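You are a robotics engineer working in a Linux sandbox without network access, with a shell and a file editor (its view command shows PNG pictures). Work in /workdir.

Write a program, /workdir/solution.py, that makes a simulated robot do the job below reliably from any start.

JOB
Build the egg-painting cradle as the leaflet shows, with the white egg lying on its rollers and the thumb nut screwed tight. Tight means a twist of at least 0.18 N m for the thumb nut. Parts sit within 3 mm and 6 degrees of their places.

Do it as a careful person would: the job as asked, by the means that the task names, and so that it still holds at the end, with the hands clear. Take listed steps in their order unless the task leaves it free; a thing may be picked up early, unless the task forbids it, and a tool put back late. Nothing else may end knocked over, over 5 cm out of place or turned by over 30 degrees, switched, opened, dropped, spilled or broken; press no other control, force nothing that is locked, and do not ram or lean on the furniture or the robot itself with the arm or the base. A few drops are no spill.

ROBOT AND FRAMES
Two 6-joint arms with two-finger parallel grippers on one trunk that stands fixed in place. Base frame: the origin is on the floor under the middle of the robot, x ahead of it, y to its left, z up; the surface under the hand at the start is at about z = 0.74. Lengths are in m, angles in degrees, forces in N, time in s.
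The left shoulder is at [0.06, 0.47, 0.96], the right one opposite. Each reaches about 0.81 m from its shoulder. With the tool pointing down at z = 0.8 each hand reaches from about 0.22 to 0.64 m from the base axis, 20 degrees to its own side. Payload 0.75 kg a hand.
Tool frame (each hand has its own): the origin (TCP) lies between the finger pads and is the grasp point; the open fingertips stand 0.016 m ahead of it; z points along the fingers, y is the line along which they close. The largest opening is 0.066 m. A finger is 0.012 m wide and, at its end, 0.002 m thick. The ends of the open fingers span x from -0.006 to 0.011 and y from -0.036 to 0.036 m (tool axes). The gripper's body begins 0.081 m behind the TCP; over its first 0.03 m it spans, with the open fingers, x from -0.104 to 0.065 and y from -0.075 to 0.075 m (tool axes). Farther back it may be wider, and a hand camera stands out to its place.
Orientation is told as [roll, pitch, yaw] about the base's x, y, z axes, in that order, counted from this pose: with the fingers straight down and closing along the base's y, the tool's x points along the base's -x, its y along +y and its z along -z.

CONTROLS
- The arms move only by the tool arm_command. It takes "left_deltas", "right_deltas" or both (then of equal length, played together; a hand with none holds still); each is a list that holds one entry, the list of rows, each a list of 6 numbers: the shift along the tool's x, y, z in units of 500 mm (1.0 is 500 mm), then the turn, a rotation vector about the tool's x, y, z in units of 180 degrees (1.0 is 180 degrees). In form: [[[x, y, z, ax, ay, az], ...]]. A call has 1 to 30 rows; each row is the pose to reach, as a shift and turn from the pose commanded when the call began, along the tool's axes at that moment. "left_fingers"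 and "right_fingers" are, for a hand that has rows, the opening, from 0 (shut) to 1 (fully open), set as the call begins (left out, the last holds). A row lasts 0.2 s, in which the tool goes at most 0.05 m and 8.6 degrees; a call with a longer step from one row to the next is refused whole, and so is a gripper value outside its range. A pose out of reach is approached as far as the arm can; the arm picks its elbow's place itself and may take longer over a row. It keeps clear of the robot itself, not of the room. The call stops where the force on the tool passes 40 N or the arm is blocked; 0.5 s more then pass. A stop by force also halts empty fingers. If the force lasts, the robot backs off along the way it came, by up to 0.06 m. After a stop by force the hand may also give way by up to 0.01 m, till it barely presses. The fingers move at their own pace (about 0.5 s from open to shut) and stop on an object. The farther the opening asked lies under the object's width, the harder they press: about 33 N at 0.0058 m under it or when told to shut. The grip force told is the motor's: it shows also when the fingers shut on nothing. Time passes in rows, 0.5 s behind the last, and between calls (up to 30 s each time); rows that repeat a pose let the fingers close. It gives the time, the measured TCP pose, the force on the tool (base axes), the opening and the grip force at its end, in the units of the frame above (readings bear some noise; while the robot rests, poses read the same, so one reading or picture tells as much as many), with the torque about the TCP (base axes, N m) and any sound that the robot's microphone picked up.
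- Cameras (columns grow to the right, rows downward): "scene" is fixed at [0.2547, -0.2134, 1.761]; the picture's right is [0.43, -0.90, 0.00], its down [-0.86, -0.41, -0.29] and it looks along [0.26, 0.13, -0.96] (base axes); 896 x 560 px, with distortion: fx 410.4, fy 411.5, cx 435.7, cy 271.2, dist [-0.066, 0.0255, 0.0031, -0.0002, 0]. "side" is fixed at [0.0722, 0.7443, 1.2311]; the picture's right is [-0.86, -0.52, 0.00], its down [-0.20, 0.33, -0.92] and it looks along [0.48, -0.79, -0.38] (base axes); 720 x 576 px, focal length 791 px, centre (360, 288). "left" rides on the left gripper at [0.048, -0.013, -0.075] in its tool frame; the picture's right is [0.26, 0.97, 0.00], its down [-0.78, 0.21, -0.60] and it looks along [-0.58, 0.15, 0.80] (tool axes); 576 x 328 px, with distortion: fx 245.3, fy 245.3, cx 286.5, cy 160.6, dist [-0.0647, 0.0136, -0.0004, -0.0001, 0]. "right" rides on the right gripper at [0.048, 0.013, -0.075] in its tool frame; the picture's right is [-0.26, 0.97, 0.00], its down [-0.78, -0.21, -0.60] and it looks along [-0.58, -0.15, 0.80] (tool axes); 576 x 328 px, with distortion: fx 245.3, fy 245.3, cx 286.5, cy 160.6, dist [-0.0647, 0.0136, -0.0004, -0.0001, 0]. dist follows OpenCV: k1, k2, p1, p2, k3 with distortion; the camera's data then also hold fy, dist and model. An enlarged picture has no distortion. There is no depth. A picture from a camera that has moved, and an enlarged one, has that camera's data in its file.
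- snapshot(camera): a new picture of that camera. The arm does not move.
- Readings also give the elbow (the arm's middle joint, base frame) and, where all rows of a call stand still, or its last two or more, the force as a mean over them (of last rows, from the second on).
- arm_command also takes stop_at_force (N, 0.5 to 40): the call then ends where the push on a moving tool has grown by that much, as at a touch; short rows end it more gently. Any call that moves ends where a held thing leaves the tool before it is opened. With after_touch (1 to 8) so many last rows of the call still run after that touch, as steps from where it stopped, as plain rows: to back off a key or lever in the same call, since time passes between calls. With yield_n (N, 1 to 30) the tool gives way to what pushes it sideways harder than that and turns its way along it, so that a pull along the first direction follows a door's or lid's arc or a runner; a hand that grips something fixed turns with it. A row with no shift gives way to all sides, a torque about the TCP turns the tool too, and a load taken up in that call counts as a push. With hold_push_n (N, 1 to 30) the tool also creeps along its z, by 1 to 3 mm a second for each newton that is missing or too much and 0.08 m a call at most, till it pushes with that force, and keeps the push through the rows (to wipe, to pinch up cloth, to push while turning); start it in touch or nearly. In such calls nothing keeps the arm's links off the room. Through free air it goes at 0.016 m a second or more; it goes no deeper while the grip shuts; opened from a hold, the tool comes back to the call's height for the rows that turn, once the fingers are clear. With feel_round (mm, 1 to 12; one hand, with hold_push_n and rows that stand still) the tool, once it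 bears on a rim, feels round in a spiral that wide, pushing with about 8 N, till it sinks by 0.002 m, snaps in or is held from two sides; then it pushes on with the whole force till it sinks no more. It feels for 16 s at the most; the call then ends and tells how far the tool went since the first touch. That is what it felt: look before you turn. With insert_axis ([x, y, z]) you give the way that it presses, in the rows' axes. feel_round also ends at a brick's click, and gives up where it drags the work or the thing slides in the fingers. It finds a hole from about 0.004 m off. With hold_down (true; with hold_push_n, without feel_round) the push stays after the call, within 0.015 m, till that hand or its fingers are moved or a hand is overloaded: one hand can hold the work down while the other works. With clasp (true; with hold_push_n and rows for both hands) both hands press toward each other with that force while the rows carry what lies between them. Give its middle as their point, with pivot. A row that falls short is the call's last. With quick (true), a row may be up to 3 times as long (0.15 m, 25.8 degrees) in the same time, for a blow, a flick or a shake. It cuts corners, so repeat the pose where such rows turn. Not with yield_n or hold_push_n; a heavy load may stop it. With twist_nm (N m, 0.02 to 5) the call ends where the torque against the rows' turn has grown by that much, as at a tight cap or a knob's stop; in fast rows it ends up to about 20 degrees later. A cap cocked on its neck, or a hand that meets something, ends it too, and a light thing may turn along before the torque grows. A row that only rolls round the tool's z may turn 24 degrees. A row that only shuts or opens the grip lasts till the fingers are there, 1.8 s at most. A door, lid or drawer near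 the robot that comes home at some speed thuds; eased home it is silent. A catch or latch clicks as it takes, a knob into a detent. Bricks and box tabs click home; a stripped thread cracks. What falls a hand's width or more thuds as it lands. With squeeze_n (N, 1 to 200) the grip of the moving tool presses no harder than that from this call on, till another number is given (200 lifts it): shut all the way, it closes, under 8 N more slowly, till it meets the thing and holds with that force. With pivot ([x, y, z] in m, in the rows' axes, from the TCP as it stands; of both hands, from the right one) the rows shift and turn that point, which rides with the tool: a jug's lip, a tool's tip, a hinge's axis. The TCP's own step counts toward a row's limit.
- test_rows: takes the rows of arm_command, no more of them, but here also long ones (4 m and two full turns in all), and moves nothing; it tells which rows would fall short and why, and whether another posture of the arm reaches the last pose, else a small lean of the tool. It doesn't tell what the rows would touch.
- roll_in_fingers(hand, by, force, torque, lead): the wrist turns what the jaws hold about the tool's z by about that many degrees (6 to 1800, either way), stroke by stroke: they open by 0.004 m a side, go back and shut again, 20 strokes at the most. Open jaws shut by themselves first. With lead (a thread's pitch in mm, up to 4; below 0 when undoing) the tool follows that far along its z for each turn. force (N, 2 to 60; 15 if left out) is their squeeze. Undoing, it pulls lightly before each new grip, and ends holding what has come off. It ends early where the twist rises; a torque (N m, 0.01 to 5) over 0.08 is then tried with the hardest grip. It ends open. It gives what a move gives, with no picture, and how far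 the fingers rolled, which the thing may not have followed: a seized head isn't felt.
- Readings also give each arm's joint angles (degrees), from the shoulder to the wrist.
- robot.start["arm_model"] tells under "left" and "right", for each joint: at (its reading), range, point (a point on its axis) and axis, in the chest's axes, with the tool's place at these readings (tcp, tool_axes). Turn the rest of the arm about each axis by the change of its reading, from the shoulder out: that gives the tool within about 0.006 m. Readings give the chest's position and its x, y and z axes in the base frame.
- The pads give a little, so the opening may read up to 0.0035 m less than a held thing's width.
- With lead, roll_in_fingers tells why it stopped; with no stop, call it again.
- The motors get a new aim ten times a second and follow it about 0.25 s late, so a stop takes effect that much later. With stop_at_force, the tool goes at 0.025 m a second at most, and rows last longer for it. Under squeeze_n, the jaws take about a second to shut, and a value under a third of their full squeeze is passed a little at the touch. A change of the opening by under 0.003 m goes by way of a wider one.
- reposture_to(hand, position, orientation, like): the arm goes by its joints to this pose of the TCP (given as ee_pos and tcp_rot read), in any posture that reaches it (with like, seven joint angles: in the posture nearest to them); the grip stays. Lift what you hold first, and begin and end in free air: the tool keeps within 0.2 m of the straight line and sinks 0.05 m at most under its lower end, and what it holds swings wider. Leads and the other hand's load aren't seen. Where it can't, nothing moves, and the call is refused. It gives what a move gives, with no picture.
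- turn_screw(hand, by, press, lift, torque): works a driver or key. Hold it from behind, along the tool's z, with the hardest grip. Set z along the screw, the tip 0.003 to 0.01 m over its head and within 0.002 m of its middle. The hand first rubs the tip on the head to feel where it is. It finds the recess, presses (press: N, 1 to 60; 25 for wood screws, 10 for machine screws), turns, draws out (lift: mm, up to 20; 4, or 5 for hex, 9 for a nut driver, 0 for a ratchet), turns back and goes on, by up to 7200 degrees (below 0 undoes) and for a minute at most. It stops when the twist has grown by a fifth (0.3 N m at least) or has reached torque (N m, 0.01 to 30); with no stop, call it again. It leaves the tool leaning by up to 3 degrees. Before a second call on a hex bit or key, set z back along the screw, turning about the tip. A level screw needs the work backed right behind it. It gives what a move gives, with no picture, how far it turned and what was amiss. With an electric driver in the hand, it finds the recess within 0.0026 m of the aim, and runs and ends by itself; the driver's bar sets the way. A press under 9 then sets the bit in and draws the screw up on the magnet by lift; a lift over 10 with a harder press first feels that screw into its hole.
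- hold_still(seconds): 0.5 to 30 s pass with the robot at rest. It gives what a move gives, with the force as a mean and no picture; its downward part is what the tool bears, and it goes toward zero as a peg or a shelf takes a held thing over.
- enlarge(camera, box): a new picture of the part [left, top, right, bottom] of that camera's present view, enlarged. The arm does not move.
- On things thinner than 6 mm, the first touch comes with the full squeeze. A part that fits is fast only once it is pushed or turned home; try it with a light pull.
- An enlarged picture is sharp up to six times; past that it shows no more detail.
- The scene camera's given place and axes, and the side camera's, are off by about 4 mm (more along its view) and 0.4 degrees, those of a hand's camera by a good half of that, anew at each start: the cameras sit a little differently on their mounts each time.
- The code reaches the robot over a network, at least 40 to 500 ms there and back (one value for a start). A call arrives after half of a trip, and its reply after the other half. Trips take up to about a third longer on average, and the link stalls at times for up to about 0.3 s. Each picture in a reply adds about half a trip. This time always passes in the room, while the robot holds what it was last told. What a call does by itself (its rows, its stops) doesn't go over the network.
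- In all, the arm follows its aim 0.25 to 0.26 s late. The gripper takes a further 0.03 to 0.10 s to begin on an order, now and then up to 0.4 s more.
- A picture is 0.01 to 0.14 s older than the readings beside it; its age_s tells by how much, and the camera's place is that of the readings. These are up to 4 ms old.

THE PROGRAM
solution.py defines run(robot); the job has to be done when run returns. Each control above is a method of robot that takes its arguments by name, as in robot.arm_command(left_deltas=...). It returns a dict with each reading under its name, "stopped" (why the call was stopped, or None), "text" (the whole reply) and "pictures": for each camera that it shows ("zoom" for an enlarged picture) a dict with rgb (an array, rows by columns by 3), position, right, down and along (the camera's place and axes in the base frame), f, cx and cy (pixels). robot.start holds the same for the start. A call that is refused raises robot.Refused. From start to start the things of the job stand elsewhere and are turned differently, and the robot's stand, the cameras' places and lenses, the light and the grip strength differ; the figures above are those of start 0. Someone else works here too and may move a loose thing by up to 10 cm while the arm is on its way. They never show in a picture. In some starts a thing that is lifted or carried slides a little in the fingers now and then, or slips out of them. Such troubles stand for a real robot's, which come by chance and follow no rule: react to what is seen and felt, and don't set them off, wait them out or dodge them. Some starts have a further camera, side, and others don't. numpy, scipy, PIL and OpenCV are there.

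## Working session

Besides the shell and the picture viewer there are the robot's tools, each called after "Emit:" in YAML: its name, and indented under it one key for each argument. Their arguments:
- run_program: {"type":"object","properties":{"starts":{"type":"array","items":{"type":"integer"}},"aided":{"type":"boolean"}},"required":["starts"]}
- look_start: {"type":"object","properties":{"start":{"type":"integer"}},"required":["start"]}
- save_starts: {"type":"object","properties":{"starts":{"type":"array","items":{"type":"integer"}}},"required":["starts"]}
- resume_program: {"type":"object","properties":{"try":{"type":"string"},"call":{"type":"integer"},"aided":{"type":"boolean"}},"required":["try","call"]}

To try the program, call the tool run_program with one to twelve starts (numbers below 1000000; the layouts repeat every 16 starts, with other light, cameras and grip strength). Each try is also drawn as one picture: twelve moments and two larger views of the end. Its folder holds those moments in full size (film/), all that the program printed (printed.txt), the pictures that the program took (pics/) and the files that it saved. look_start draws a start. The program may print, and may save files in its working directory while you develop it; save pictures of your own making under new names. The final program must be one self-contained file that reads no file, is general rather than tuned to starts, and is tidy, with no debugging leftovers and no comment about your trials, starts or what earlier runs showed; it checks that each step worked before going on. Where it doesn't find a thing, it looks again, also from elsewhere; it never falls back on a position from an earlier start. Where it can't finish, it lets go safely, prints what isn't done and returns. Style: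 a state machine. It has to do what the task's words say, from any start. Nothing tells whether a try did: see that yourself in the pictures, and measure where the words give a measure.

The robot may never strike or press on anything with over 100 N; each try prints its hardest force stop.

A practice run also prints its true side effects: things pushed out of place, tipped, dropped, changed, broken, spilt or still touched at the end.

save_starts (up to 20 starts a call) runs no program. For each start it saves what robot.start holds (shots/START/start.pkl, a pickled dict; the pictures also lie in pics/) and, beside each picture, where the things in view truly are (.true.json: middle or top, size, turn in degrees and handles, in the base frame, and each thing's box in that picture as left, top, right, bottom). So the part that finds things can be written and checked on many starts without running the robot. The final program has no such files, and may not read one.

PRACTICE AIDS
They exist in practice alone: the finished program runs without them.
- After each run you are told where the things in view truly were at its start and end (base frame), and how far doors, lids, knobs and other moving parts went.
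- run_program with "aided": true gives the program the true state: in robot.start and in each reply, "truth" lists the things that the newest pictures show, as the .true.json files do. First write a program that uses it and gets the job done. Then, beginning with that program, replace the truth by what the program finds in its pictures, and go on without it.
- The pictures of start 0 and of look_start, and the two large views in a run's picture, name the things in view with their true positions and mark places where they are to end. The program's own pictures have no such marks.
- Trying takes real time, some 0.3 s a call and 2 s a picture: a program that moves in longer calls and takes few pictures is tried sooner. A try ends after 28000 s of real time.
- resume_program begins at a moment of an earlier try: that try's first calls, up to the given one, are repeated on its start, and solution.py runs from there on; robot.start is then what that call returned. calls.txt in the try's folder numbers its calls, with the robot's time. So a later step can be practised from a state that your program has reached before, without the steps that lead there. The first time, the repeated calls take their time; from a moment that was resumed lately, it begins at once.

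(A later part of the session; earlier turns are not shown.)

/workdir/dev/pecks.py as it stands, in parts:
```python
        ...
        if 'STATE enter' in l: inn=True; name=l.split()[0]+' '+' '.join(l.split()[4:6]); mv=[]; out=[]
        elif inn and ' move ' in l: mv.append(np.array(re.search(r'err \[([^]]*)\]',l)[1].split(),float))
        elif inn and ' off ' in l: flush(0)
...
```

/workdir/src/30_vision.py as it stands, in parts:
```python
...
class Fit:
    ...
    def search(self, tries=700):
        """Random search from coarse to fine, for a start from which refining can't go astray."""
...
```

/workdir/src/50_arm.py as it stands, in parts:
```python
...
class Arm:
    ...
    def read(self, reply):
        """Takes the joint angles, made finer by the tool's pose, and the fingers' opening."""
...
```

```bash
cd /workdir; grep -nE "STATE (steady|recover|survey|tighten|inspect)|TROUBLE|screwing" runs/026_start95/log.txt | cut -c1-200; grep -nE "STATE (steady|recover|survey|tighten|inspect)|TROUBLE|screwing" runs/026_start90/log.txt | cut -c1-200; cat dev/drift.py
```

```text
1:0 0 STATE survey right plate cpu 1 wall 1
400:510 823 STATE steady thumb nut cpu 139 wall 962
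409:520 860 screwing right [ 0.12  0.66 -0.74] [ 33.  52.  47.  38.  53. -60.] [5.0, -3.2, 8.5]
578:706 1226 STATE recover thumb nut cpu 150 wall 1410
580:707 1229 STATE survey thumb nut cpu 150 wall 1412
585:713 1243 STATE steady thumb nut cpu 154 wall 1426
593:721 1269 screwing right [ 0.24  0.66 -0.71] [ 33.  53.  45.  41.  50. -60.] [4.0, -4.2, 7.9]
729:870 1569 STATE tighten thumb nut cpu 162 wall 1766
732:873 1572 TROUBLE the right arm stopped: stopped in row 5 (right hand): the force on the tool passed its limit at 40 N (the readings are from after the stop); the commanded pose is now the measured
733:873 1572 STATE recover thumb nut cpu 163 wall 1769
735:874 1573 TROUBLE the left arm stopped: stopped in row 1 (right hand): the force on the tool passed its limit at 40 N (the readings are from after the stop); the commanded pose is now the measured 
736:874 1573 STATE recover thumb nut cpu 163 wall 1769
738:875 1575 STATE survey thumb nut cpu 163 wall 1770
743:880 1586 STATE steady thumb nut cpu 167 wall 1780
752:889 1614 screwing right [ 0.37  0.64 -0.67] [ 31.  58.  40.  45.  50. -62.] [2.1, -2.5, 9.4]
763:900 1637 STATE tighten thumb nut cpu 169 wall 1825
792:930 1682 STATE inspect thumb nut cpu 170 wall 1886
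1:0 0 STATE survey right plate cpu 1 wall 1
350:447 767 STATE steady thumb nut cpu 124 wall 856
359:457 806 screwing left [ 0.67 -0.   -0.74] [-53.  45.  60.  39.  54. -73.] [2.0, 0.0, 8.6]
591:736 1411 STATE tighten thumb nut cpu 136 wall 1616
620:767 1468 STATE tighten thumb nut cpu 138 wall 1686
661:810 1545 STATE tighten thumb nut cpu 139 wall 1777
691:841 1595 TROUBLE the left arm stopped: stopped in row 5 (left hand): the held thing left the tool; the commanded pose is now the measured one
692:841 1595 STATE recover thumb nut cpu 140 wall 1842
696:845 1603 STATE survey thumb nut cpu 140 wall 1846
701:851 1617 STATE steady thumb nut cpu 145 wall 1858
709:860 1646 screwing left [ 0.66  0.12 -0.74] [-52.  52.  48.  36.  57. -67.] [5.5, 4.7, 9.9]
718:869 1660 STATE tighten thumb nut cpu 147 wall 1892
737:889 1691 TROUBLE the cradle isn't where it was
738:889 1691 STATE recover thumb nut cpu 148 wall 1928
741:891 1696 STATE survey thumb nut cpu 148 wall 1933
746:896 1708 STATE steady thumb nut cpu 153 wall 1945
755:905 1738 screwing right [-0.12  0.7  -0.71] [ 36.  52.  49.  37.  52. -58.] [2.0, -3.9, 7.8]
776:927 1778 STATE tighten thumb nut cpu 155 wall 2007
808:960 1830 STATE inspect thumb nut cpu 156 wall 2066
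import sys,re,glob,pickle,numpy as np
np.set_printoptions(precision=1,suppress=True)
for r in sys.argv[1:]:
    d='/workdir/runs/'+r.replace('_','_start'); out=[]
    for f in sorted(glob.glob(d+'/choose*.pkl')+glob.glob(d+'/inspect*.pkl')+glob.glob(d+'/tighten*.pkl'),key=lambda f:int(re.findall(r'\d+',f)[-1])):
        s=pickle.load(open(f,'rb')); T=np.linalg.inv(s['board'])@s['base']
        out.append('%s%d:%.0f,%.0f,%.1f'%(f.split('/')[-1][0],len(s['seated']),T[0,3]*1e3,T[1,3]*1e3,np.degrees(np.arctan2(T[1,0],T[0,0]))))
    print(r,*out)
```

View /workdir/runs/026_start95/film.png

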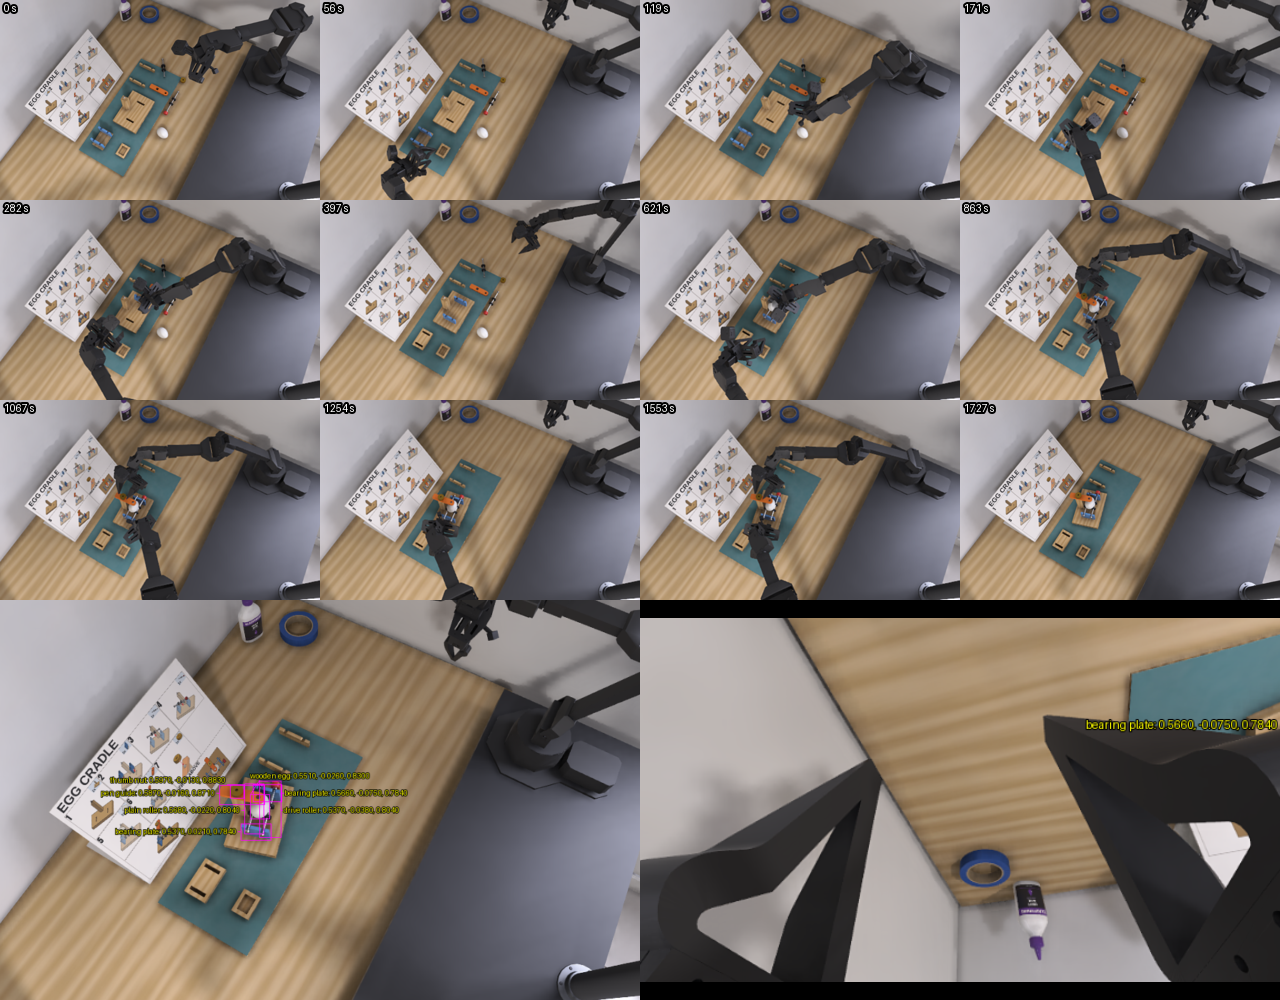

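```bash
cd /workdir && python3 dev/drift.py 026_81 026_84 026_86 026_90 026_92 026_93 026_94 026_95; grep -E "stroke|shut" runs/026_start95/log.txt | awk '$1>500' | sed 's/  */ /g' | paste - - | cut -c1-150
```

```text
026_81 c0:-0,0,-0.1 c1:-0,2,0.1 c2:-0,-1,-0.3 c3:0,-1,-0.1 c4:0,-1,-0.1 c5:0,-0,-0.2 c6:0,-1,-0.3 c7:2,0,-1.2 t7:4,-1,-1.9 i7:5,-1,-2.5
026_84 c0:-0,0,-0.0 c1:1,-1,0.1 c2:1,-2,-0.3 c3:1,-2,-0.3 c4:1,-2,-0.2 c5:1,-2,-0.2 c6:3,-3,-0.1 c6:3,-3,-0.1 c7:4,-5,0.4 t7:10,-8,-1.2 t7:14,-11,-4.8 i7:14,-10,-4.4
026_86 c0:-0,0,0.0 c0:-0,-0,0.2 c1:-1,-1,0.4 c2:-1,-2,0.4 c2:-0,-1,0.4 c3:-1,-1,0.4 c3:-0,-0,0.9 c3:-0,-0,0.9 c4:1,-1,1.5 c5:1,-1,1.5 c6:2,-1,1.9 c7:3,-3,1.0 t7:3,-4,1.5 i7:2,-6,-0.1
026_90 c0:-0,0,0.2 c1:0,-0,0.1 c2:-0,-0,0.3 c3:0,-0,0.1 c4:0,0,0.1 c5:-0,0,0.0 c6:0,0,0.7 c7:3,1,-0.9 t7:4,1,0.1 t7:5,0,-0.1 t7:6,0,-0.8 c7:23,-12,-14.9 t7:22,-12,-12.6 c7:30,-18,-21.2 t7:29,-19,-19.4 i7:28,-19,-20.1
026_92 c0:-0,0,-0.1 c0:-0,-0,-0.0 c1:1,0,0.2 c2:1,-1,0.6 c3:1,-1,0.9 c3:1,-1,0.5 c4:1,-0,0.7 c5:1,-1,0.7 c6:1,-1,0.8 c7:3,-2,1.0 t7:6,-3,4.9 t7:6,-4,3.7 i7:6,-4,3.5
026_93 c0:-0,0,-0.0 c1:0,-0,0.2 c2:-0,-1,0.3 c3:0,-0,0.4 c4:0,-0,0.4 c4:0,-0,0.4 c5:0,-0,0.4 c5:1,0,0.5 c6:1,-0,0.3 c7:4,1,-0.4 t7:7,0,-1.9 i7:10,-1,-3.3
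026_94 c0:-0,0,-0.1 c0:1,-1,-0.6 c1:0,-3,-0.4 c2:1,-3,-0.3 c3:1,-3,-0.6 c4:0,-3,-0.5 c5:0,-3,-0.2 c6:3,-3,0.9 c7:4,-5,3.3 t7:4,-5,3.8 i7:3,-6,2.9
026_95 c0:0,-0,-0.0 c0:-0,-0,-0.0 c1:1,0,0.1 c2:0,-0,0.3 c3:0,0,0.1 c4:0,0,0.3 c5:0,0,0.2 c6:1,-0,0.4 c7:1,-1,0.5 c7:12,4,8.2 t7:23,1,14.4 c7:31,-6,17.7 t7:31,-5,17.8 i7:30,-6,16.8
525 866 shut 27.0 23.3 err [0.53 0.52 1.66]	531 882 stroke 70.0 [ 0.06 -0. -0. ] drift [-0.42 0.29 -0.19] 0.7
535 886 shut 25.2 23.0 err [-0.91 -0.43 -0.3 ]	541 903 stroke 140.0 [ 0.01 0. -0.13] drift [-0.45 0.57 -0.39] 0.9
545 906 shut 27.0 22.9 err [-0.52 0.75 1.71]	551 923 stroke 210.0 [ 0.08 -0.03 -0.02] drift [-0.07 1.23 -0.58] 1.3
556 928 shut 26.0 23.2 err [ 0.27 0.18 -0.02]	562 944 stroke 280.0 [-0.06 0.05 -0.05] drift [ 0.15 1.51 -0.78] 1.6
566 948 shut 27.0 22.9 err [ 0.02 0.61 -2.05]	572 964 stroke 350.0 [-0.01 -0. -0. ] drift [ 1.12 2.23 -0.97] 2.2
576 968 shut 25.7 22.9 err [ 0.01 0.92 -0.12]	582 985 stroke 420.0 [ 0.02 -0.02 0.03] drift [ 1.71 2.9 -1.17] 2.7
586 989 shut 27.0 23.0 err [ 0.74 0.37 -0.79]	592 1005 stroke 490.0 [0.01 0.03 0. ] drift [ 1.96 3.56 -1.36] 3.0
596 1009 shut 25.2 23.2 err [-0.95 -0.43 -1.32]	602 1025 stroke 560.0 [ 0.03 0.03 -0.03] drift [ 2.07 3.68 -1.56] 3.0
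606 1029 shut 27.0 23.2 err [0.89 0.66 0.96]	612 1045 stroke 630.0 [-0.01 -0.02 -0. ] drift [ 2.36 4.25 -1.75] 3.4
617 1051 shut 25.5 23.0 err [-0.48 1.14 -0.32]	623 1067 stroke 700.0 [ 0.09 -0.06 -0.02] drift [ 2.55 4.21 -1.94] 3.5
629 1074 shut 27.0 22.8 err [-0.41 0.08 0.2 ]	635 1090 stroke 770.0 [ 0.06 -0.01 0.01] drift [ 2.63 4.39 -2.14] 3.6
639 1094 shut 25.2 23.2 err [-1.22 0.22 -0.2 ]	645 1110 stroke 840.0 [-0. -0.02 0.05] drift [ 2.93 4.71 -2.33] 3.8
651 1117 shut 27.0 22.8 err [0.4 0.22 0.92]	657 1134 stroke 910.0 [-0.08 -0. 0.03] drift [ 3.7 5.23 -2.53] 4.2
664 1142 shut 25.7 22.9 err [-0.04 0.26 -1.48]	670 1158 stroke 980.0 [-0.06 -0.05 0.04] drift [ 4.35 5.78 -2.72] 4.7
674 1162 shut 27.0 22.9 err [0.58 0.66 0.07]	680 1178 stroke 1050.0 [-0.01 0.2 0.08] drift [ 5.36 6.98 -2.92] 5.4
684 1182 shut 25.2 23.1 err [-1.04 0.05 -1. ]	690 1198 stroke 1120.0 [ 0. 0.05 -0.02] drift [ 6.37 7.79 -3.11] 6.0
697 1206 shut 27.0 23.4 err [ 0.93 -0.08 -4.83]	703 1223 stroke 1190.0 [ 0.11 0.09 -0.2 ] drift [ 7.46 9.2 -3.31] 6.7
727 1276 shut 25.2 23.6 err [ 0.25 0.44 -0.19]	733 1293 stroke 1260.0 [ 0.01 0.07 -0.15] drift [-1.08 0.12 -0.19] 8.9
737 1296 shut 27.0 23.2 err [-0.54 -0.09 0.93]	743 1313 stroke 1330.0 [ 0.01 0. -0.01] drift [-0.66 0.18 -0.39] 9.1
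747 1318 shut 25.2 22.6 err [0.81 0.02 0.31]	753 1334 stroke 1400.0 [-0.02 -0.05 -0.09] drift [-0.78 0.11 -0.58] 9.2
757 1338 shut 27.0 22.6 err [ 0.09 -0.41 -0.27]	763 1356 stroke 1470.0 [ 0.06 -0. -0.02] drift [ 0.25 0.14 -0.78] 9.5
767 1359 shut 25.7 23.1 err [-0.18 0.48 -0.7 ]	773 1376 stroke 1540.0 [-0.19 -0.1 0.03] drift [ 1.08 0.36 -0.97] 9.9
777 1380 shut 27.0 22.8 err [0.77 0.16 0.73]	783 1397 stroke 1610.0 [ 0.09 -0.04 0.07] drift [ 2.58 1.01 -1.17] 10.9
789 1403 shut 26.0 23.1 err [-0.14 -0.27 -0.91]	795 1420 stroke 1680.0 [-0.02 -0.01 -0.04] drift [ 3.54 1.08 -1.36] 11.4
799 1424 shut 27.0 22.9 err [-0.52 -0.96 -1.08]	805 1440 stroke 1750.0 [ 0.04 -0.03 -0.01] drift [ 3.63 1.19 -1.56] 11.4
811 1447 shut 25.5 23.1 err [1. 0.31 0.21]	817 1464 stroke 1820.0 [-0.05 -0.06 -0. ] drift [ 3.98 1.24 -1.75] 11.7
822 1470 shut 27.0 23.2 err [-0.51 -0.42 -0.69]	828 1487 stroke 1890.0 [ 0.05 0.03 -0.08] drift [ 4.59 0.67 -1.94] 11.8
832 1490 shut 25.2 22.6 err [ 0.02 -0.5 -1.21]	838 1507 stroke 1960.0 [-0.05 0.07 -0.05] drift [ 5.39 0.32 -2.14] 12.2
842 1511 shut 27.0 23.0 err [-0.11 0.33 -1.67]	848 1528 stroke 2030.0 [-0.23 0.01 -0.02] drift [ 6.47 0.02 -2.24] 12.8
855 1536 shut 25.2 23.0 err [-1.07 -0.88 0.52]	861 1553 stroke 2100.0 [ 0.05 -0.07 0.03] drift [ 7.75 -0.25 -2.24] 13.5
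865 1557 shut 27.0 22.4 err [ 0.01 0.64 -0.04]	870 1569 stroke 2146.6666666666665 [0.03 0.26] drift [10.26 0.72 -2.24] 15.0
894 1620 shut 26.0 23.1 err [-0.1 -0.85 -1.36]	900 1637 stroke 2216.6666666666665 [ 0.08 -0. 0.19] drift [-0.27 0.81 -0. ] 18.4
907 1644 shut 27.0 23.3 err [-0.54 1.17 -2.51]	920 1669 stroke 2266.6666666666665 [ 0.13 -0.01 -0.09 0.07 0.12 0.03 0.07 0.14 0.25 0.44] drift [-0.76 
925 1674 shut 25.2 22.4 err [-0.04 -0.78 0.4 ]	930 1682 stroke 2276.6666666666665 [0.29 0.38] drift [-1.4 -1.28 -0. ] 17.4
```

```bash
cd /workdir && awk '$1>=690 && $1<=707' runs/026_start95/log.txt | sed 's/  */ /g' | cut -c1-170; echo;  grep -E "stroke" runs/026_start90/log.txt | sed 's/  */ /g' | cut -c1-150
```

```text
690 1198 move right dq [-0. -0.08 -0.17 -0.22 0.09 0.4 ] err [ 0.44 -0.3 1.54] F [-11.3, -6.8, -2.3] w 42.1
690 1198 stroke 1120.0 [ 0. 0.05 -0.02] drift [ 6.37 7.79 -3.11] 6.0
692 1199 look right hand [ 0.03 -0.39 1.14 -0.07 -0.12 -0.01] board 0.90 base 0.80 [1.14 1.03 0.69]
693 1201 move right dq [ 0.04 -0.18 -0.81 -0.23 0.33 0.17] err [0.68 0.69 6.79] F [-13.6, -8.2, -0.1] w 42.1
694 1202 move right dq [-0.04 0.16 0.02 -0.29 -0.08 0.38] err [ 0.76 -0.98 -2.47] F [-9.9, -5.7, -2.0] w 42.1
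695 1204 move right dq [ 0.03 -0.13 -0.46 0.17 0.12 -0.2 ] err [0.19 1.14 4.83] F [-10.8, -7.4, -0.7] w 42.1
696 1205 move right dq [-0.14 0.57 -0.08 0.56 -0.27 -0.23] err [ 1.01 -0.11 -4.87] F [6.0, 2.9, 1.6] w 42.1
697 1206 shut 27.0 23.4 err [ 0.93 -0.08 -4.83]
698 1209 move right dq [ 0.37 -0.34 0.41 -0.16 -0.55 -0.45] err [-2.14 2.63 1.84] F [-7.5, -2.9, -1.9] w 27.0
699 1212 move right dq [ 0.24 -0.17 0.34 0.09 -0.72 -0.14] err [-1.63 2.67 1.22] F [-1.4, 0.4, -1.5] w 27.0
700 1215 move right dq [ 0.04 0.19 -0.12 0.03 -0.21 0.11] err [-0.05 1.2 -0.99] F [3.0, 2.6, -0.3] w 27.0
701 1216 move right dq [ 0.01 0.02 -0. -0.09 -0. 0.21] err [ 0.08 -0.03 -0.09] F [3.2, 3.2, -0.6] w 27.0
703 1223 move right dq [-0.13 -0.96 0.53 -0.05 0.01 0. ] err [ 0.64 -1.6 7.67] F [-15.3, -9.2, 0.6] w 42.1
703 1223 stroke 1190.0 [ 0.11 0.09 -0.2 ] drift [ 7.46 9.2 -3.31] 6.7
705 1224 look right hand [-0.24 -0.73 1.08 -0.05 -0.26 0.01] board 0.94 base 0.78 [2.6 1.84 1.67]
706 1226 STOPPED stopped in row 6 (right hand): the force on the tool passed its limit at 40 N (the readings are from after the stop); the commanded pose is now the measu
706 1226 STATE recover thumb nut cpu 150 wall 1410
707 1229 move left dq [-0.02 -1.77 -0.12 0.21 -0.9 0.01] err [ 4.87 -5.78 19.9 ] F [2.9, -3.2, 0.0] w 4.7
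707 1229 STATE survey thumb nut cpu 150 wall 1412

468 830 stroke 90.0 [-0.02 -0.05 0.04] drift [-0.78 -0.92 -0.25] -0.1
481 857 stroke 180.0 [-0.02 -0.09 -0.03] drift [-0.55 -1.62 -0.5 ] -0.5
494 885 stroke 270.0 [-0.06 -0.12 -0.11] drift [-0.93 -1.68 -0.75] -0.6
505 910 stroke 360.0 [-0.05 -0.15 0.01] drift [-0.82 -1.75 -1. ] -0.8
517 936 stroke 450.0 [-0.03 -0.01 -0.07] drift [-0.68 -1.65 -1.25] -0.9
528 959 stroke 540.0 [-0.16 -0.11 -0.01] drift [-0.64 -1.81 -1.5 ] -1.2
541 986 stroke 630.0 [-0.06 -0.14 -0.05] drift [-0.82 -1.48 -1.75] -1.1
553 1012 stroke 720.0 [ 0.03 -0.11 -0.12] drift [-0.96 -1.37 -2. ] -1.2
564 1036 stroke 810.0 [-0.2 -0.11 -0.04] drift [-0.47 -1.19 -2.25] -1.3
575 1060 stroke 900.0 [-0.01 -0.09 -0.05] drift [-0.7 -1.33 -2.5 ] -1.4
586 1084 stroke 990.0 [-0.11 -0.12 0.02] drift [-0.34 -1.21 -2.75] -1.6
597 1108 stroke 1080.0 [-0.02 -0.06 -0.05] drift [-0.28 -1.12 -3. ] -1.4
608 1133 stroke 1170.0 [-0.04 -0.05 -0.02] drift [-0.1 -1.03 -3.25] -1.1
620 1158 stroke 1260.0 [-0.08 -0.1 0.04] drift [-0.39 -0.8 -3.5 ] -1.0
632 1185 stroke 1350.0 [-0.02 0.14 -0.06] drift [-0.44 -0.5 -3.75] -1.0
644 1210 stroke 1440.0 [0.04 0.01 0.02] drift [-0.5 -0.45 -4. ] -1.1
655 1234 stroke 1530.0 [-0.06 -0.06 -0.09] drift [-0.49 -0.38 -4.25] -1.1
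668 1262 stroke 1620.0 [-0.01 -0.16 -0.01] drift [-0.31 -0.18 -4.5 ] -0.9
679 1286 stroke 1710.0 [-0.2 -0.14 0.03] drift [-0.1 -0.03 -4.75] -0.7
690 1310 stroke 1800.0 [ 0.02 0.01 -0.09] drift [ 0.45 -0.52 -5. ] -0.7
701 1334 stroke 1890.0 [-0.1 -0.04 -0.05] drift [ 0.63 -0.97 -5.25] -0.6
712 1359 stroke 1980.0 [ 0.01 -0.06 -0.17] drift [ 0.65 -1.03 -5.5 ] -0.4
724 1384 stroke 2070.0 [-0.01 -0.16 0.04] drift [ 0.66 -0.66 -5.75] -0.1
736 1411 stroke 2160.0 [0.04 0.07 0.22] drift [ 0.84 -0.32 -6. ] -0.1
755 1442 stroke 2210.0 [ 0.06 0.06 -0.04 -0.02 -0.08 -0.07 0.12 0.16 0.15 0.06] drift [ 1.07 -0.31 -6.14] -0.2
767 1468 stroke 2300.0 [-0.14 0.09 0.21] drift [ 1.43 -0.61 -6.17] -0.3
784 1496 stroke 2350.0 [ 0.17 0.02 0.02 -0.03 -0.11 -0.07 -0. 0.32 0.18 0.2 ] drift [ 1.64 -1.09 -6.17] -0.7
801 1525 stroke 2400.0 [ 0.08 0.02 0.07 -0.06 -0.06 -0.05 0.03 -0.03 0.04 -0.07] drift [ 2.07 -0.99 -6.17] -0.8
810 1545 stroke 2460.0 [-0.02 0.19] drift [ 2.08 -1.26 -6.17] -1.0
829 1577 stroke 2510.0 [ 0.01 0.24 0.12 0.18 0.25 0.05 0.04 0.04 -0.09 0.15] drift [ 2.14 -0.95 -6.17] -0.8
869 1660 stroke 2533.3333333333335 [0.35] drift [-1.14 0.5 -0. ] -12.9
887 1690 stroke 2583.3333333333335 [-0.08 -0.05 0.02 0.27 0.26 0.11 -0.05 -0.07 0.03 0.02] drift [-0.9 0.23 -0. ] -12.9
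918 1764 stroke 2653.3333333333335 [ 0.15 -0.01 0.04] drift [ 0.29 0.49 -0. ] -18.8
927 1778 stroke 2676.666666666667 [0.27] drift [-1.06 0.31 -0. ] -19.7
947 1810 stroke 2726.666666666667 [-0.11 -0.13 -0.01 0.24 0.26 0.14 0.26 0.02 -0.1 -0.12] drift [-1.44 0.26 -0. ] -20.7
960 1830 stroke 2751.666666666667 [-0.07 -0.17 0.1 0.24 0.33] drift [-1.88 0.13 -0. ] -20.4
```

```bash
cd /workdir && grep shut runs/026_start90/log.txt | awk '{printf "%s/%s ", $4,$5}'; echo; awk '$1>=725 && $1<=756' runs/026_start90/log.txt | sed 's/  */ /g' | cut -c1-150; echo ...; awk '$1>=811 && $1<=845' runs/026_start90/log.txt | sed 's/  */ /g' | cut -c1-150
```

```text
7.0/20.5 7.0/20.7 5.0/20.7 5.0/20.6 42.3/20.8 23.3/21.3 25.3/20.9 27.1/20.9 27.1/21.6 27.1/20.8 27.1/20.6 27.1/21.0 27.1/21.3 27.1/21.4 27.1/21.0 27.1/21.1 27.1/20.7 26.9/20.7 26.9/21.1 26.9/21.1 26.8/21.1 26.6/21.2 25.3/21.1 25.3/21.1 25.3/20.2 25.3/20.6 25.3/20.9 25.3/21.0 25.3/20.6 25.3/21.1 25.3/21.2 26.7/21.2 26.5/21.0 26.5/21.1 26.3/20.9 25.9/20.7 25.9/20.7 26.0/20.3 26.9/20.6 26.9/21.1 26.9/20.9 26.9/20.8 26.9/21.0 26.9/21.0 
726 1385 look left hand [ 0.05 -0.09 0.54 -0.03 -0.03 0.03] board 0.96 base 0.00 [ 0.18 0.34 -0.01]
727 1388 move left dq [-0.04 0.28 0.01 0.31 -0.17 -0.38] err [ 0.25 -0.3 -2.41] F [0.7, -0.8, -0.8] w 42.3
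728 1389 move left dq [ 0.08 -0.05 -0.02 0.01 -0.19 -0.21] err [ 0.85 -0.1 0.8 ] F [5.4, -7.3, -0.2] w 42.3
729 1390 shut 25.3 21.2 err [ 0.84 -0.11 0.8 ]
730 1394 move left dq [-0.06 -0.24 0.28 -0.12 -0.24 -0.13] err [-1.08 -0.52 1.12] F [-1.8, 2.1, -3.9] w 25.4
731 1398 move left dq [-0.08 0.06 -0.19 0.29 0.1 -0.43] err [-0.05 -0.66 0.22] F [-1.8, 0.9, -0.9] w 26.9
732 1400 move left dq [-0.09 -0.07 0.07 -0.01 0.09 -0.31] err [-1.18 -0.62 0.3 ] F [-1.3, 0.9, -3.1] w 26.6
733 1402 move left dq [ 0. 0.02 0.02 0.01 -0.14 -0.03] err [ 0.43 0.01 -0.28] F [-0.3, 0.3, -3.8] w 26.6
736 1411 move left dq [ 0.09 -0.16 -0.09 0.04 0.08 -0.13] err [0.97 0.57 2.35] F [1.6, -2.3, -0.7] w 41.6
736 1411 stroke 2160.0 [0.04 0.07 0.22] drift [ 0.84 -0.32 -6. ] -0.1
736 1411 STATE tighten thumb nut cpu 136 wall 1616
738 1412 look left hand [-0.09 -0.21 -0.52 -0. 0.01 -0.01] board 0.97 base 0.00 [ 0.23 0.06 -0.08]
739 1414 move left dq [-0.06 -0.05 0.47 0.13 -0.3 -0.14] err [-1.05 0.17 -2.04] F [2.1, -3.2, 0.1] w 41.6
740 1415 move left dq [ 0.13 -0.04 0.36 -0.25 -0.04 0.39] err [-0.39 1.78 -2.33] F [-4.4, 6.5, -2.4] w 41.6
741 1417 move left dq [-0.06 -0.05 0.2 0. 0.01 0.19] err [-0.95 0.14 -0.77] F [-0.2, 0.5, -1.5] w 41.6
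742 1418 shut 26.7 21.2 err [-0.94 0.15 -0.78]
743 1419 move left dq [-0.02 -0.18 0.37 0.06 -0.3 -0.62] err [-0.64 -0.02 -0.12] F [0.3, 0.4, -0.1] w 26.9
744 1421 move left dq [-0.08 -0.04 0.12 0.16 -0.04 -0.65] err [-0.56 -0.26 -0.12] F [1.7, -2.8, -0.6] w 27.1
745 1423 move left dq [-0.04 -0.1 0.23 0.1 -0.23 -0.19] err [-0.59 -0.27 -0.1 ] F [-1.8, 1.6, 0.8] w 26.9
746 1425 move left dq [-0.09 -0.04 0.05 0.04 -0.02 -0.01] err [-0.72 -0.58 0.1 ] F [-1.3, 2.7, -0.8] w 26.7
747 1426 move left dq [-0.01 -0.07 0.14 -0.18 -0.2 0.46] err [-0.57 -0.39 -0.04] F [-1.3, 0.8, 0.4] w 26.2
748 1428 move left dq [-0.02 -0.19 0.27 -0.39 -0.01 0.57] err [-1.4 0.19 -0.02] F [-5.9, 5.6, -0.6] w 25.4
749 1430 move left dq [ 0.02 -0.03 0.16 -0.27 -0.35 -0.37] err [-0.22 -0.44 -0.11] F [-0.4, 0.5, 0.1] w 25.3
750 1431 move left dq [-0.02 0. 0.16 -0.24 -0.43 -0.38] err [-0.23 -0.74 -0.21] F [-0.5, -0.2, -0.1] w 25.9
751 1433 move left dq [-0.07 0.01 -0.07 0.01 0.12 -0.47] err [-0.51 -0.58 0.11] F [1.0, -2.6, -1.0] w 26.5
752 1435 move left dq [-0.12 0.15 -0.24 0.38 0.01 -0.74] err [ 0.12 -1.12 -0.13] F [4.8, -2.1, 0.6] w 26.9
753 1436 move left dq [-0.04 -0.01 -0.03 0.3 0.06 -0.3 ] err [-0.08 0.02 0.12] F [-1.8, -0.7, -2.3] w 26.9
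755 1442 move left dq [-0.07 0.01 0.05 0.09 -0.2 -0.04] err [-0.29 -0.92 -0.11] F [-2.2, 1.7, -1.0] w 41.9
755 1442 stroke 2210.0 [ 0.06 0.06 -0.04 -0.02 -0.08 -0.07 0.12 0.16 0.15 0.06] drift [ 1.07 -0.31 -6.14] -0.2
...
812 1546 look left hand [ 0.04 -0.09 0.22 0.01 -0.02 0.03] board 0.96 base 0.00 [0.06 0.22 0.16]
813 1548 move left dq [-0.01 0.08 0.22 0.16 -0.02 -0.32] err [-0.35 0.81 -2.07] F [-0.4, 0.2, -1.5] w 42.3
814 1549 move left dq [ 0.05 -0.49 0.18 -0.26 -0.08 0.28] err [-0.15 0.06 3.82] F [4.2, -5.8, 1.1] w 42.3
815 1551 move left dq [-0.09 0.1 -0.06 -0.09 0.01 0.06] err [-0.76 -0.87 -0.79] F [5.3, -7.5, -0.6] w 42.3
816 1552 shut 25.9 20.7 err [-0.77 -0.87 -0.8 ]
817 1554 move left dq [-0.07 -0.18 0.31 -0.06 -0.15 -0.19] err [-1.21 -0.25 -0.04] F [-0.8, 1.6, -0.7] w 25.2
818 1556 move left dq [-0.21 -0.16 0.18 0.02 0.28 -1.28] err [-2.11 -0.3 0.29] F [-1.2, 1.7, 0.2] w 25.4
819 1558 move left dq [-0.19 -0.19 0.28 -0.01 -0.07 -0.94] err [-2.05 -0.94 0.29] F [-3.7, 3.0, 0.0] w 26.0
820 1559 move left dq [-0.22 -0.2 0.35 0.21 -0.14 -1.03] err [-2.15 -0.96 0.13] F [-3.1, 1.5, 0.1] w 26.4
821 1561 move left dq [-0.22 -0.3 0.43 0.02 0.05 -0.7 ] err [-2.82 -0.43 0.26] F [-3.1, 2.2, -0.9] w 26.7
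822 1562 move left dq [-0.22 -0.26 0.39 0.12 0.01 -0.24] err [-2.61 -0.55 0.17] F [-5.1, 5.6, 0.1] w 26.5
823 1564 move left dq [-0.21 -0.32 0.49 0.53 -0.02 -0.39] err [-2.32 0.14 0.27] F [-2.9, 2.4, -0.8] w 25.7
824 1566 move left dq [-0.09 -0.22 0.37 0.39 -0.15 -0.31] err [-1.12 0.43 0.16] F [-3.3, 4.1, -0.7] w 25.2
825 1568 move left dq [-0.04 -0.05 0.06 0.14 -0.01 -0. ] err [-0.29 0.02 0.1 ] F [-0.9, 0.3, -0.5] w 24.8
826 1569 move left dq [ 0.03 -0.07 0.09 0. -0.02 -0.31] err [0. 0.4 0.24] F [-4.8, 4.9, -2.4] w 24.8
827 1571 move left dq [ 0.04 0. -0.05 -0.17 0.15 0.22] err [-0.04 0.09 0.08] F [-2.6, 1.4, -3.3] w 24.8
829 1577 move left dq [-0.1 0.06 0.02 0.09 -0.04 0.04] err [-0.6 -0.71 -0.58] F [0.3, -0.4, 0.4] w 41.7
829 1577 stroke 2510.0 [ 0.01 0.24 0.12 0.18 0.25 0.05 0.04 0.04 -0.09 0.15] drift [ 2.14 -0.95 -6.17] -0.8
831 1578 look left hand [-0.01 1.08 -0.47 -0.04 -0.14 0.05] board 0.97 base 0.11 [ 4.14 -4.11 -3.51]
832 1580 move left dq [-0.06 0.3 -0.38 0.22 0.2 -0.25] err [ 0.51 -0.57 -0.67] F [2.2, -1.8, -0.2] w 41.7
833 1582 shut 26.0 20.3 err [ 0.51 -0.58 -0.65]
834 1583 move left dq [-0.08 0.03 0.02 0.18 -0.02 -0.15] err [-0.35 -0.47 -0.14] F [-1.8, 2.8, 0.0] w 25.3
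835 1585 move left dq [-0.08 -0.2 0.34 0.15 -0.24 -1.06] err [-1. -0.36 0.37] F [-2.0, 2.8, -0.1] w 25.4
836 1586 move left dq [-0.06 -0.15 0.31 0.03 -0.26 -0.9 ] err [-1.02 -0.34 -0.06] F [-1.0, 1.6, 0.4] w 25.9
837 1588 move left dq [-0.11 -0.12 0.18 0.07 0.07 -0.92] err [-1.22 -0.08 0.01] F [2.0, -3.2, 0.6] w 26.3
838 1590 move left dq [-0.07 -0.36 0.67 0.1 -0.44 -0.66] err [-1.8 0.24 0.18] F [-3.8, 3.0, 0.1] w 26.6
839 1592 move left dq [-0.08 -0.39 0.79 0.11 -0.36 -0.19] err [-2.29 0.81 -0.38] F [-5.8, 4.7, 0.4] w 25.2
840 1593 move left dq [-0.18 -0.34 0.66 -0.02 -0.24 -0.09] err [-2.94 -0.09 -0.37] F [-8.0, 6.8, -1.4] w 19.7
841 1595 STOPPED stopped in row 5 (left hand): the held thing left the tool; the commanded pose is now the measured one
841 1595 TROUBLE the left arm stopped: stopped in row 5 (left hand): the held thing left the tool; the commanded pose is now the measured one
841 1595 STATE recover thumb nut cpu 140 wall 1842
842 1596 move left dq [-0.01 -0.01 0.01 -0. 0. -0. ] err [-0.08 -0.01 -0. ] F [-0.5, 0.7, -0.3] w 0.0
844 1600 move left dq [-0.09 0.29 -0.07 0.71 -0.11 -0.69] err [ 0.47 -0.12 -2.53] F [5.2, -4.9, 1.3] w 10.0
845 1603 move right dq [ 0.27 -1.74 -0.38 -0.37 -0.66 -0.02] err [ 3.16 8.26 20.11] F [2.7, 4.6, 0.6] w 3.5
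845 1603 STATE survey thumb nut cpu 140 wall 1846
```

```bash
cd /workdir; ls dev runs | tr '\n' ' '
```

```text
dev: b.sh ba.py basic.py build.py drift.py drops.py exp.py exp_all.py exp_common.py exp_drop.py exp_feel.py exp_plate.py fake.py geo.py hooks.py kin.py l.sh lib.py mont.py ov.py pecks.py plot.py replay.py s.sh sim.py stops.py sub.py surv.py survtest.py truthinit.py  runs: 001_start0 003_start0 004_start0 004_start2 005_start0 005_start2 006_start0 007_start2 007_start5 007_start8 008_start2 008_start5 008_start8 009_start8 010_start0 011_start0 011_start8 012_start0 013_start2 013_start8 014_start8 015_start8 016_start8 017_start8 018_start17 018_start18 018_start19 018_start20 018_start21 018_start22 018_start23 018_start25 018_start26 018_start27 018_start28 018_start31 019_start33 019_start34 019_start38 020_start37 020_start39 020_start44 020_start50 021_start50 022_start50 023_start39 024_start64 024_start67 024_start71 024_start72 024_start73 024_start75 025_start68 025_start70 025_start74 025_start77 025_start78 025_start79 026_start81 026_start84 026_start86 026_start90 026_start92 026_start93 026_start94 026_start95 
```

```bash
cd /workdir && cat > dev/tight.py <<'E'
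"""python3 dev/tight.py RUN... : the last strokes, twist/width for each step"""
import sys,re
for r in sys.argv[1:]:
    L=open('/workdir/runs/'+r.replace('_','_start')+'/log.txt').read().splitlines()
    out=[];w=[];st='s'
    for l in L:
        if 'STATE tighten' in l: out.append('  T')
        if ' shut ' in l: w=[l.split()[3]]; g=l.split()[4]
        elif ' move ' in l: w.append(l.split()[-1])
        elif ' stroke ' in l:
            t=re.search(r'\[([^]]*)\]',l).group(1).split()
            out.append('  %.0f w%s '%(float(l.split()[3]),w[0])+' '.join('%d/%s'%(round(float(a)*100),b[1:]) for a,b in zip(t,w[1:])))
    k=out.index('  T')
    print(r,'grip',g); print('\n'.join(o for o in out[k-2:] if o!='  T'))
E
python3 dev/tight.py 026_81 026_84 026_86 026_90 026_92 026_93 026_94 026_95 024_64 024_67 024_71 024_72 024_73 024_75
```

```text
026_81 grip 31.8
  2170 w27.0 -5/7.0 -2/7.0 -1/7.0
  2217 w25.8 4/5.2 26/5.2
  2222 w25.2 38/5.5
  2232 w25.2 30/5.5 36/5.8
026_84 grip 26.5
  2240 w25.2 -12/5.2 4/5.2 16/5.2
  2263 w27.0 18/5.2
  2298 w27.0 -1/6.6 -5/6.3 -9/5.5 1/5.2 12/5.2 20/5.2 40/5.5
  2348 w27.0 11/7.0 -6/7.0 -3/6.6 -2/6.3 -6/5.5 -5/5.2 14/5.5 23/5.5 15/5.9 7/5.9
  2418 w26.6 1/6.6 -1/5.2 21/5.5
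  2443 w27.0 -8/7.0 -15/6.3 -15/5.9 3/5.2 47/5.5
  2478 w27.0 -4/6.6 -3/6.3 -36/5.9 -14/5.2 27/5.5 13/6.3 36/6.6
026_86 grip 23.0
  2070 w25.2 -11/5.2 -2/5.2 2/5.2
  2130 w25.2 8/5.2 25/6.7
  2180 w25.3 30/5.8 8/6.5 27/6.7 4/7.2 10/7.2 12/6.9 2/6.5 -14/5.8 5/5.3 24/5.8
  2185 w25.2 34/5.8
026_90 grip 21.0
  2070 w25.3 -1/5.3 -16/5.3 4/5.3
  2160 w25.3 4/5.4 7/6.9 22/6.6
  2210 w26.7 6/6.9 6/7.1 -4/6.9 -2/6.7 -8/6.2 -7/5.4 12/5.3 16/5.9 15/6.5 6/6.9
  2300 w26.5 -14/5.7 9/7.1 21/6.4
  2350 w26.5 17/6.8 2/7.1 2/7.1 -3/6.9 -11/6.5 -7/5.9 0/5.3 32/5.9 18/6.3 20/6.8
  2400 w26.3 8/6.7 2/7.1 7/7.1 -6/6.9 -6/6.6 -5/5.9 3/5.3 -3/5.3 4/5.3 -7/5.3
  2460 w25.9 -2/7.1 19/6.4
  2510 w25.9 1/5.2 24/5.4 12/6.0 18/6.4 25/6.7 5/6.5 4/5.7 4/5.2 -9/4.8 15/4.8
  2533 w26.9 35/5.7
  2583 w26.9 -8/6.6 -5/5.9 2/5.3 27/5.4 26/5.9 11/6.4 -5/6.7 -7/6.7 3/5.9 2/1.6
  2653 w26.9 15/5.9 -1/6.9 4/6.0
  2677 w26.9 27/5.9
  2727 w26.9 -11/6.6 -13/6.0 -1/5.3 24/5.5 26/6.2 14/6.7 26/6.9 2/7.1 -10/6.9 -12/6.6
  2752 w26.9 -7/6.6 -17/5.9 10/5.3 24/5.3 33/5.9
026_92 grip 21.8
  2300 w25.4 1/5.4 1/5.4 -1/5.4
  2350 w25.7 -9/5.4 -10/5.4 18/5.4
  2400 w25.7 -2/5.4 16/5.4 16/5.4 17/5.4 9/6.1 23/6.5 12/6.9 7/6.9 16/6.9 -17/6.5
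  2433 w26.9 -7/5.4 33/6.5
  2478 w26.9 -2/6.5 0/6.1 -2/5.4 13/5.4 10/5.4 9/5.4 14/5.4 13/5.7 34/6.1
  2518 w26.1 16/6.9 15/6.9 -5/6.9 -7/6.9 -6/6.5 -13/5.7 -1/5.4 37/5.4
026_93 grip 30.4
  2240 w26.8 7/6.8 3/5.2 -6/4.8
  2287 w27.2 5/4.8 25/5.6
  2297 w25.6 27/6.4 36/6.8
  2347 w25.6 15/6.4 21/6.8 10/6.8 -8/7.2 1/6.8 -13/6.4 -18/5.6 -5/5.2 31/5.2 46/5.6
026_94 grip 33.1
  2070 w24.8 -4/4.8 7/4.8 0/4.8
  2130 w25.2 9/5.2 24/5.2
  2145 w26.4 -15/5.6 3/5.2 39/5.2
  2160 w26.4 10/5.6 9/5.2 35/4.8
026_95 grip 22.4
  2100 w25.2 5/5.2 -7/5.2 3/5.2
  2147 w27.0 3/7.0 26/7.0
  2217 w26.0 8/6.3 0/6.8 19/5.2
  2267 w27.0 13/7.0 -1/7.0 -9/6.5 7/6.0 12/5.5 3/5.2 7/5.2 14/5.2 25/5.2 44/6.0
  2277 w25.2 29/6.0 38/6.5
024_64 grip 32.7
  2170 w26.8 -11/6.8 -19/6.8 -12/6.8
  2217 w25.5 13/5.0 24/6.8
  2247 w26.8 8/6.8 7/6.8 -12/6.0 -8/5.5 17/5.0 48/5.2
  2282 w26.8 13/6.8 14/6.8 1/6.3 -20/5.5 21/5.0 23/5.2 35/5.7
024_67 grip 31.8
  2070 w25.1 -24/5.1 -7/5.1 -13/5.1
  2130 w25.1 11/5.1 21/6.7
  2135 w25.4 41/5.7
  2140 w25.1 38/5.7
024_71 grip 27.5
  2170 w26.8 -15/6.8 3/6.8 2/6.8
  2217 w26.0 10/5.2 23/5.3
  2222 w25.0 36/5.2
  2227 w25.3 34/5.2
024_72 grip 29.0
  2070 w25.1 -15/5.1 4/5.1 1/5.1
  2160 w25.1 5/5.1 13/5.1 42/6.7
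  2210 w26.7 4/7.0 12/7.0 4/6.8 -3/6.4 -4/5.6 -7/5.1 29/5.4 32/6.0 27/6.4 6/6.8
  2245 w26.7 25/6.9 28/7.0 13/6.9 8/6.5 -2/6.0 -18/5.4 34/5.2
024_73 grip 23.5
  2070 w25.2 -11/5.2 0/5.2 3/5.2
  2160 w25.2 14/5.2 1/6.7 19/7.0
  2210 w27.0 17/7.0 8/7.0 -8/6.7 -7/6.4 -6/5.5 14/5.2 16/5.5 20/6.1 20/6.4 19/6.7
  2260 w27.0 15/7.0 10/7.0 2/6.7 -4/6.4 -9/5.5 25/5.2 29/5.8 20/6.1 21/6.4 25/6.7
024_75 grip 28.0
  2160 w25.2 7/5.2 0/5.2 9/6.9
  2190 w26.9 36/5.8
  2240 w26.9 17/6.9 6/6.9 -10/6.2 -20/5.5 24/5.2 24/5.8 28/6.2 27/6.9 9/6.9 9/6.9
  2290 w26.9 15/6.9 -1/6.9 -3/6.5 1/5.8 8/5.2 31/5.5 26/5.8 32/6.5 12/6.9 4/6.9
```

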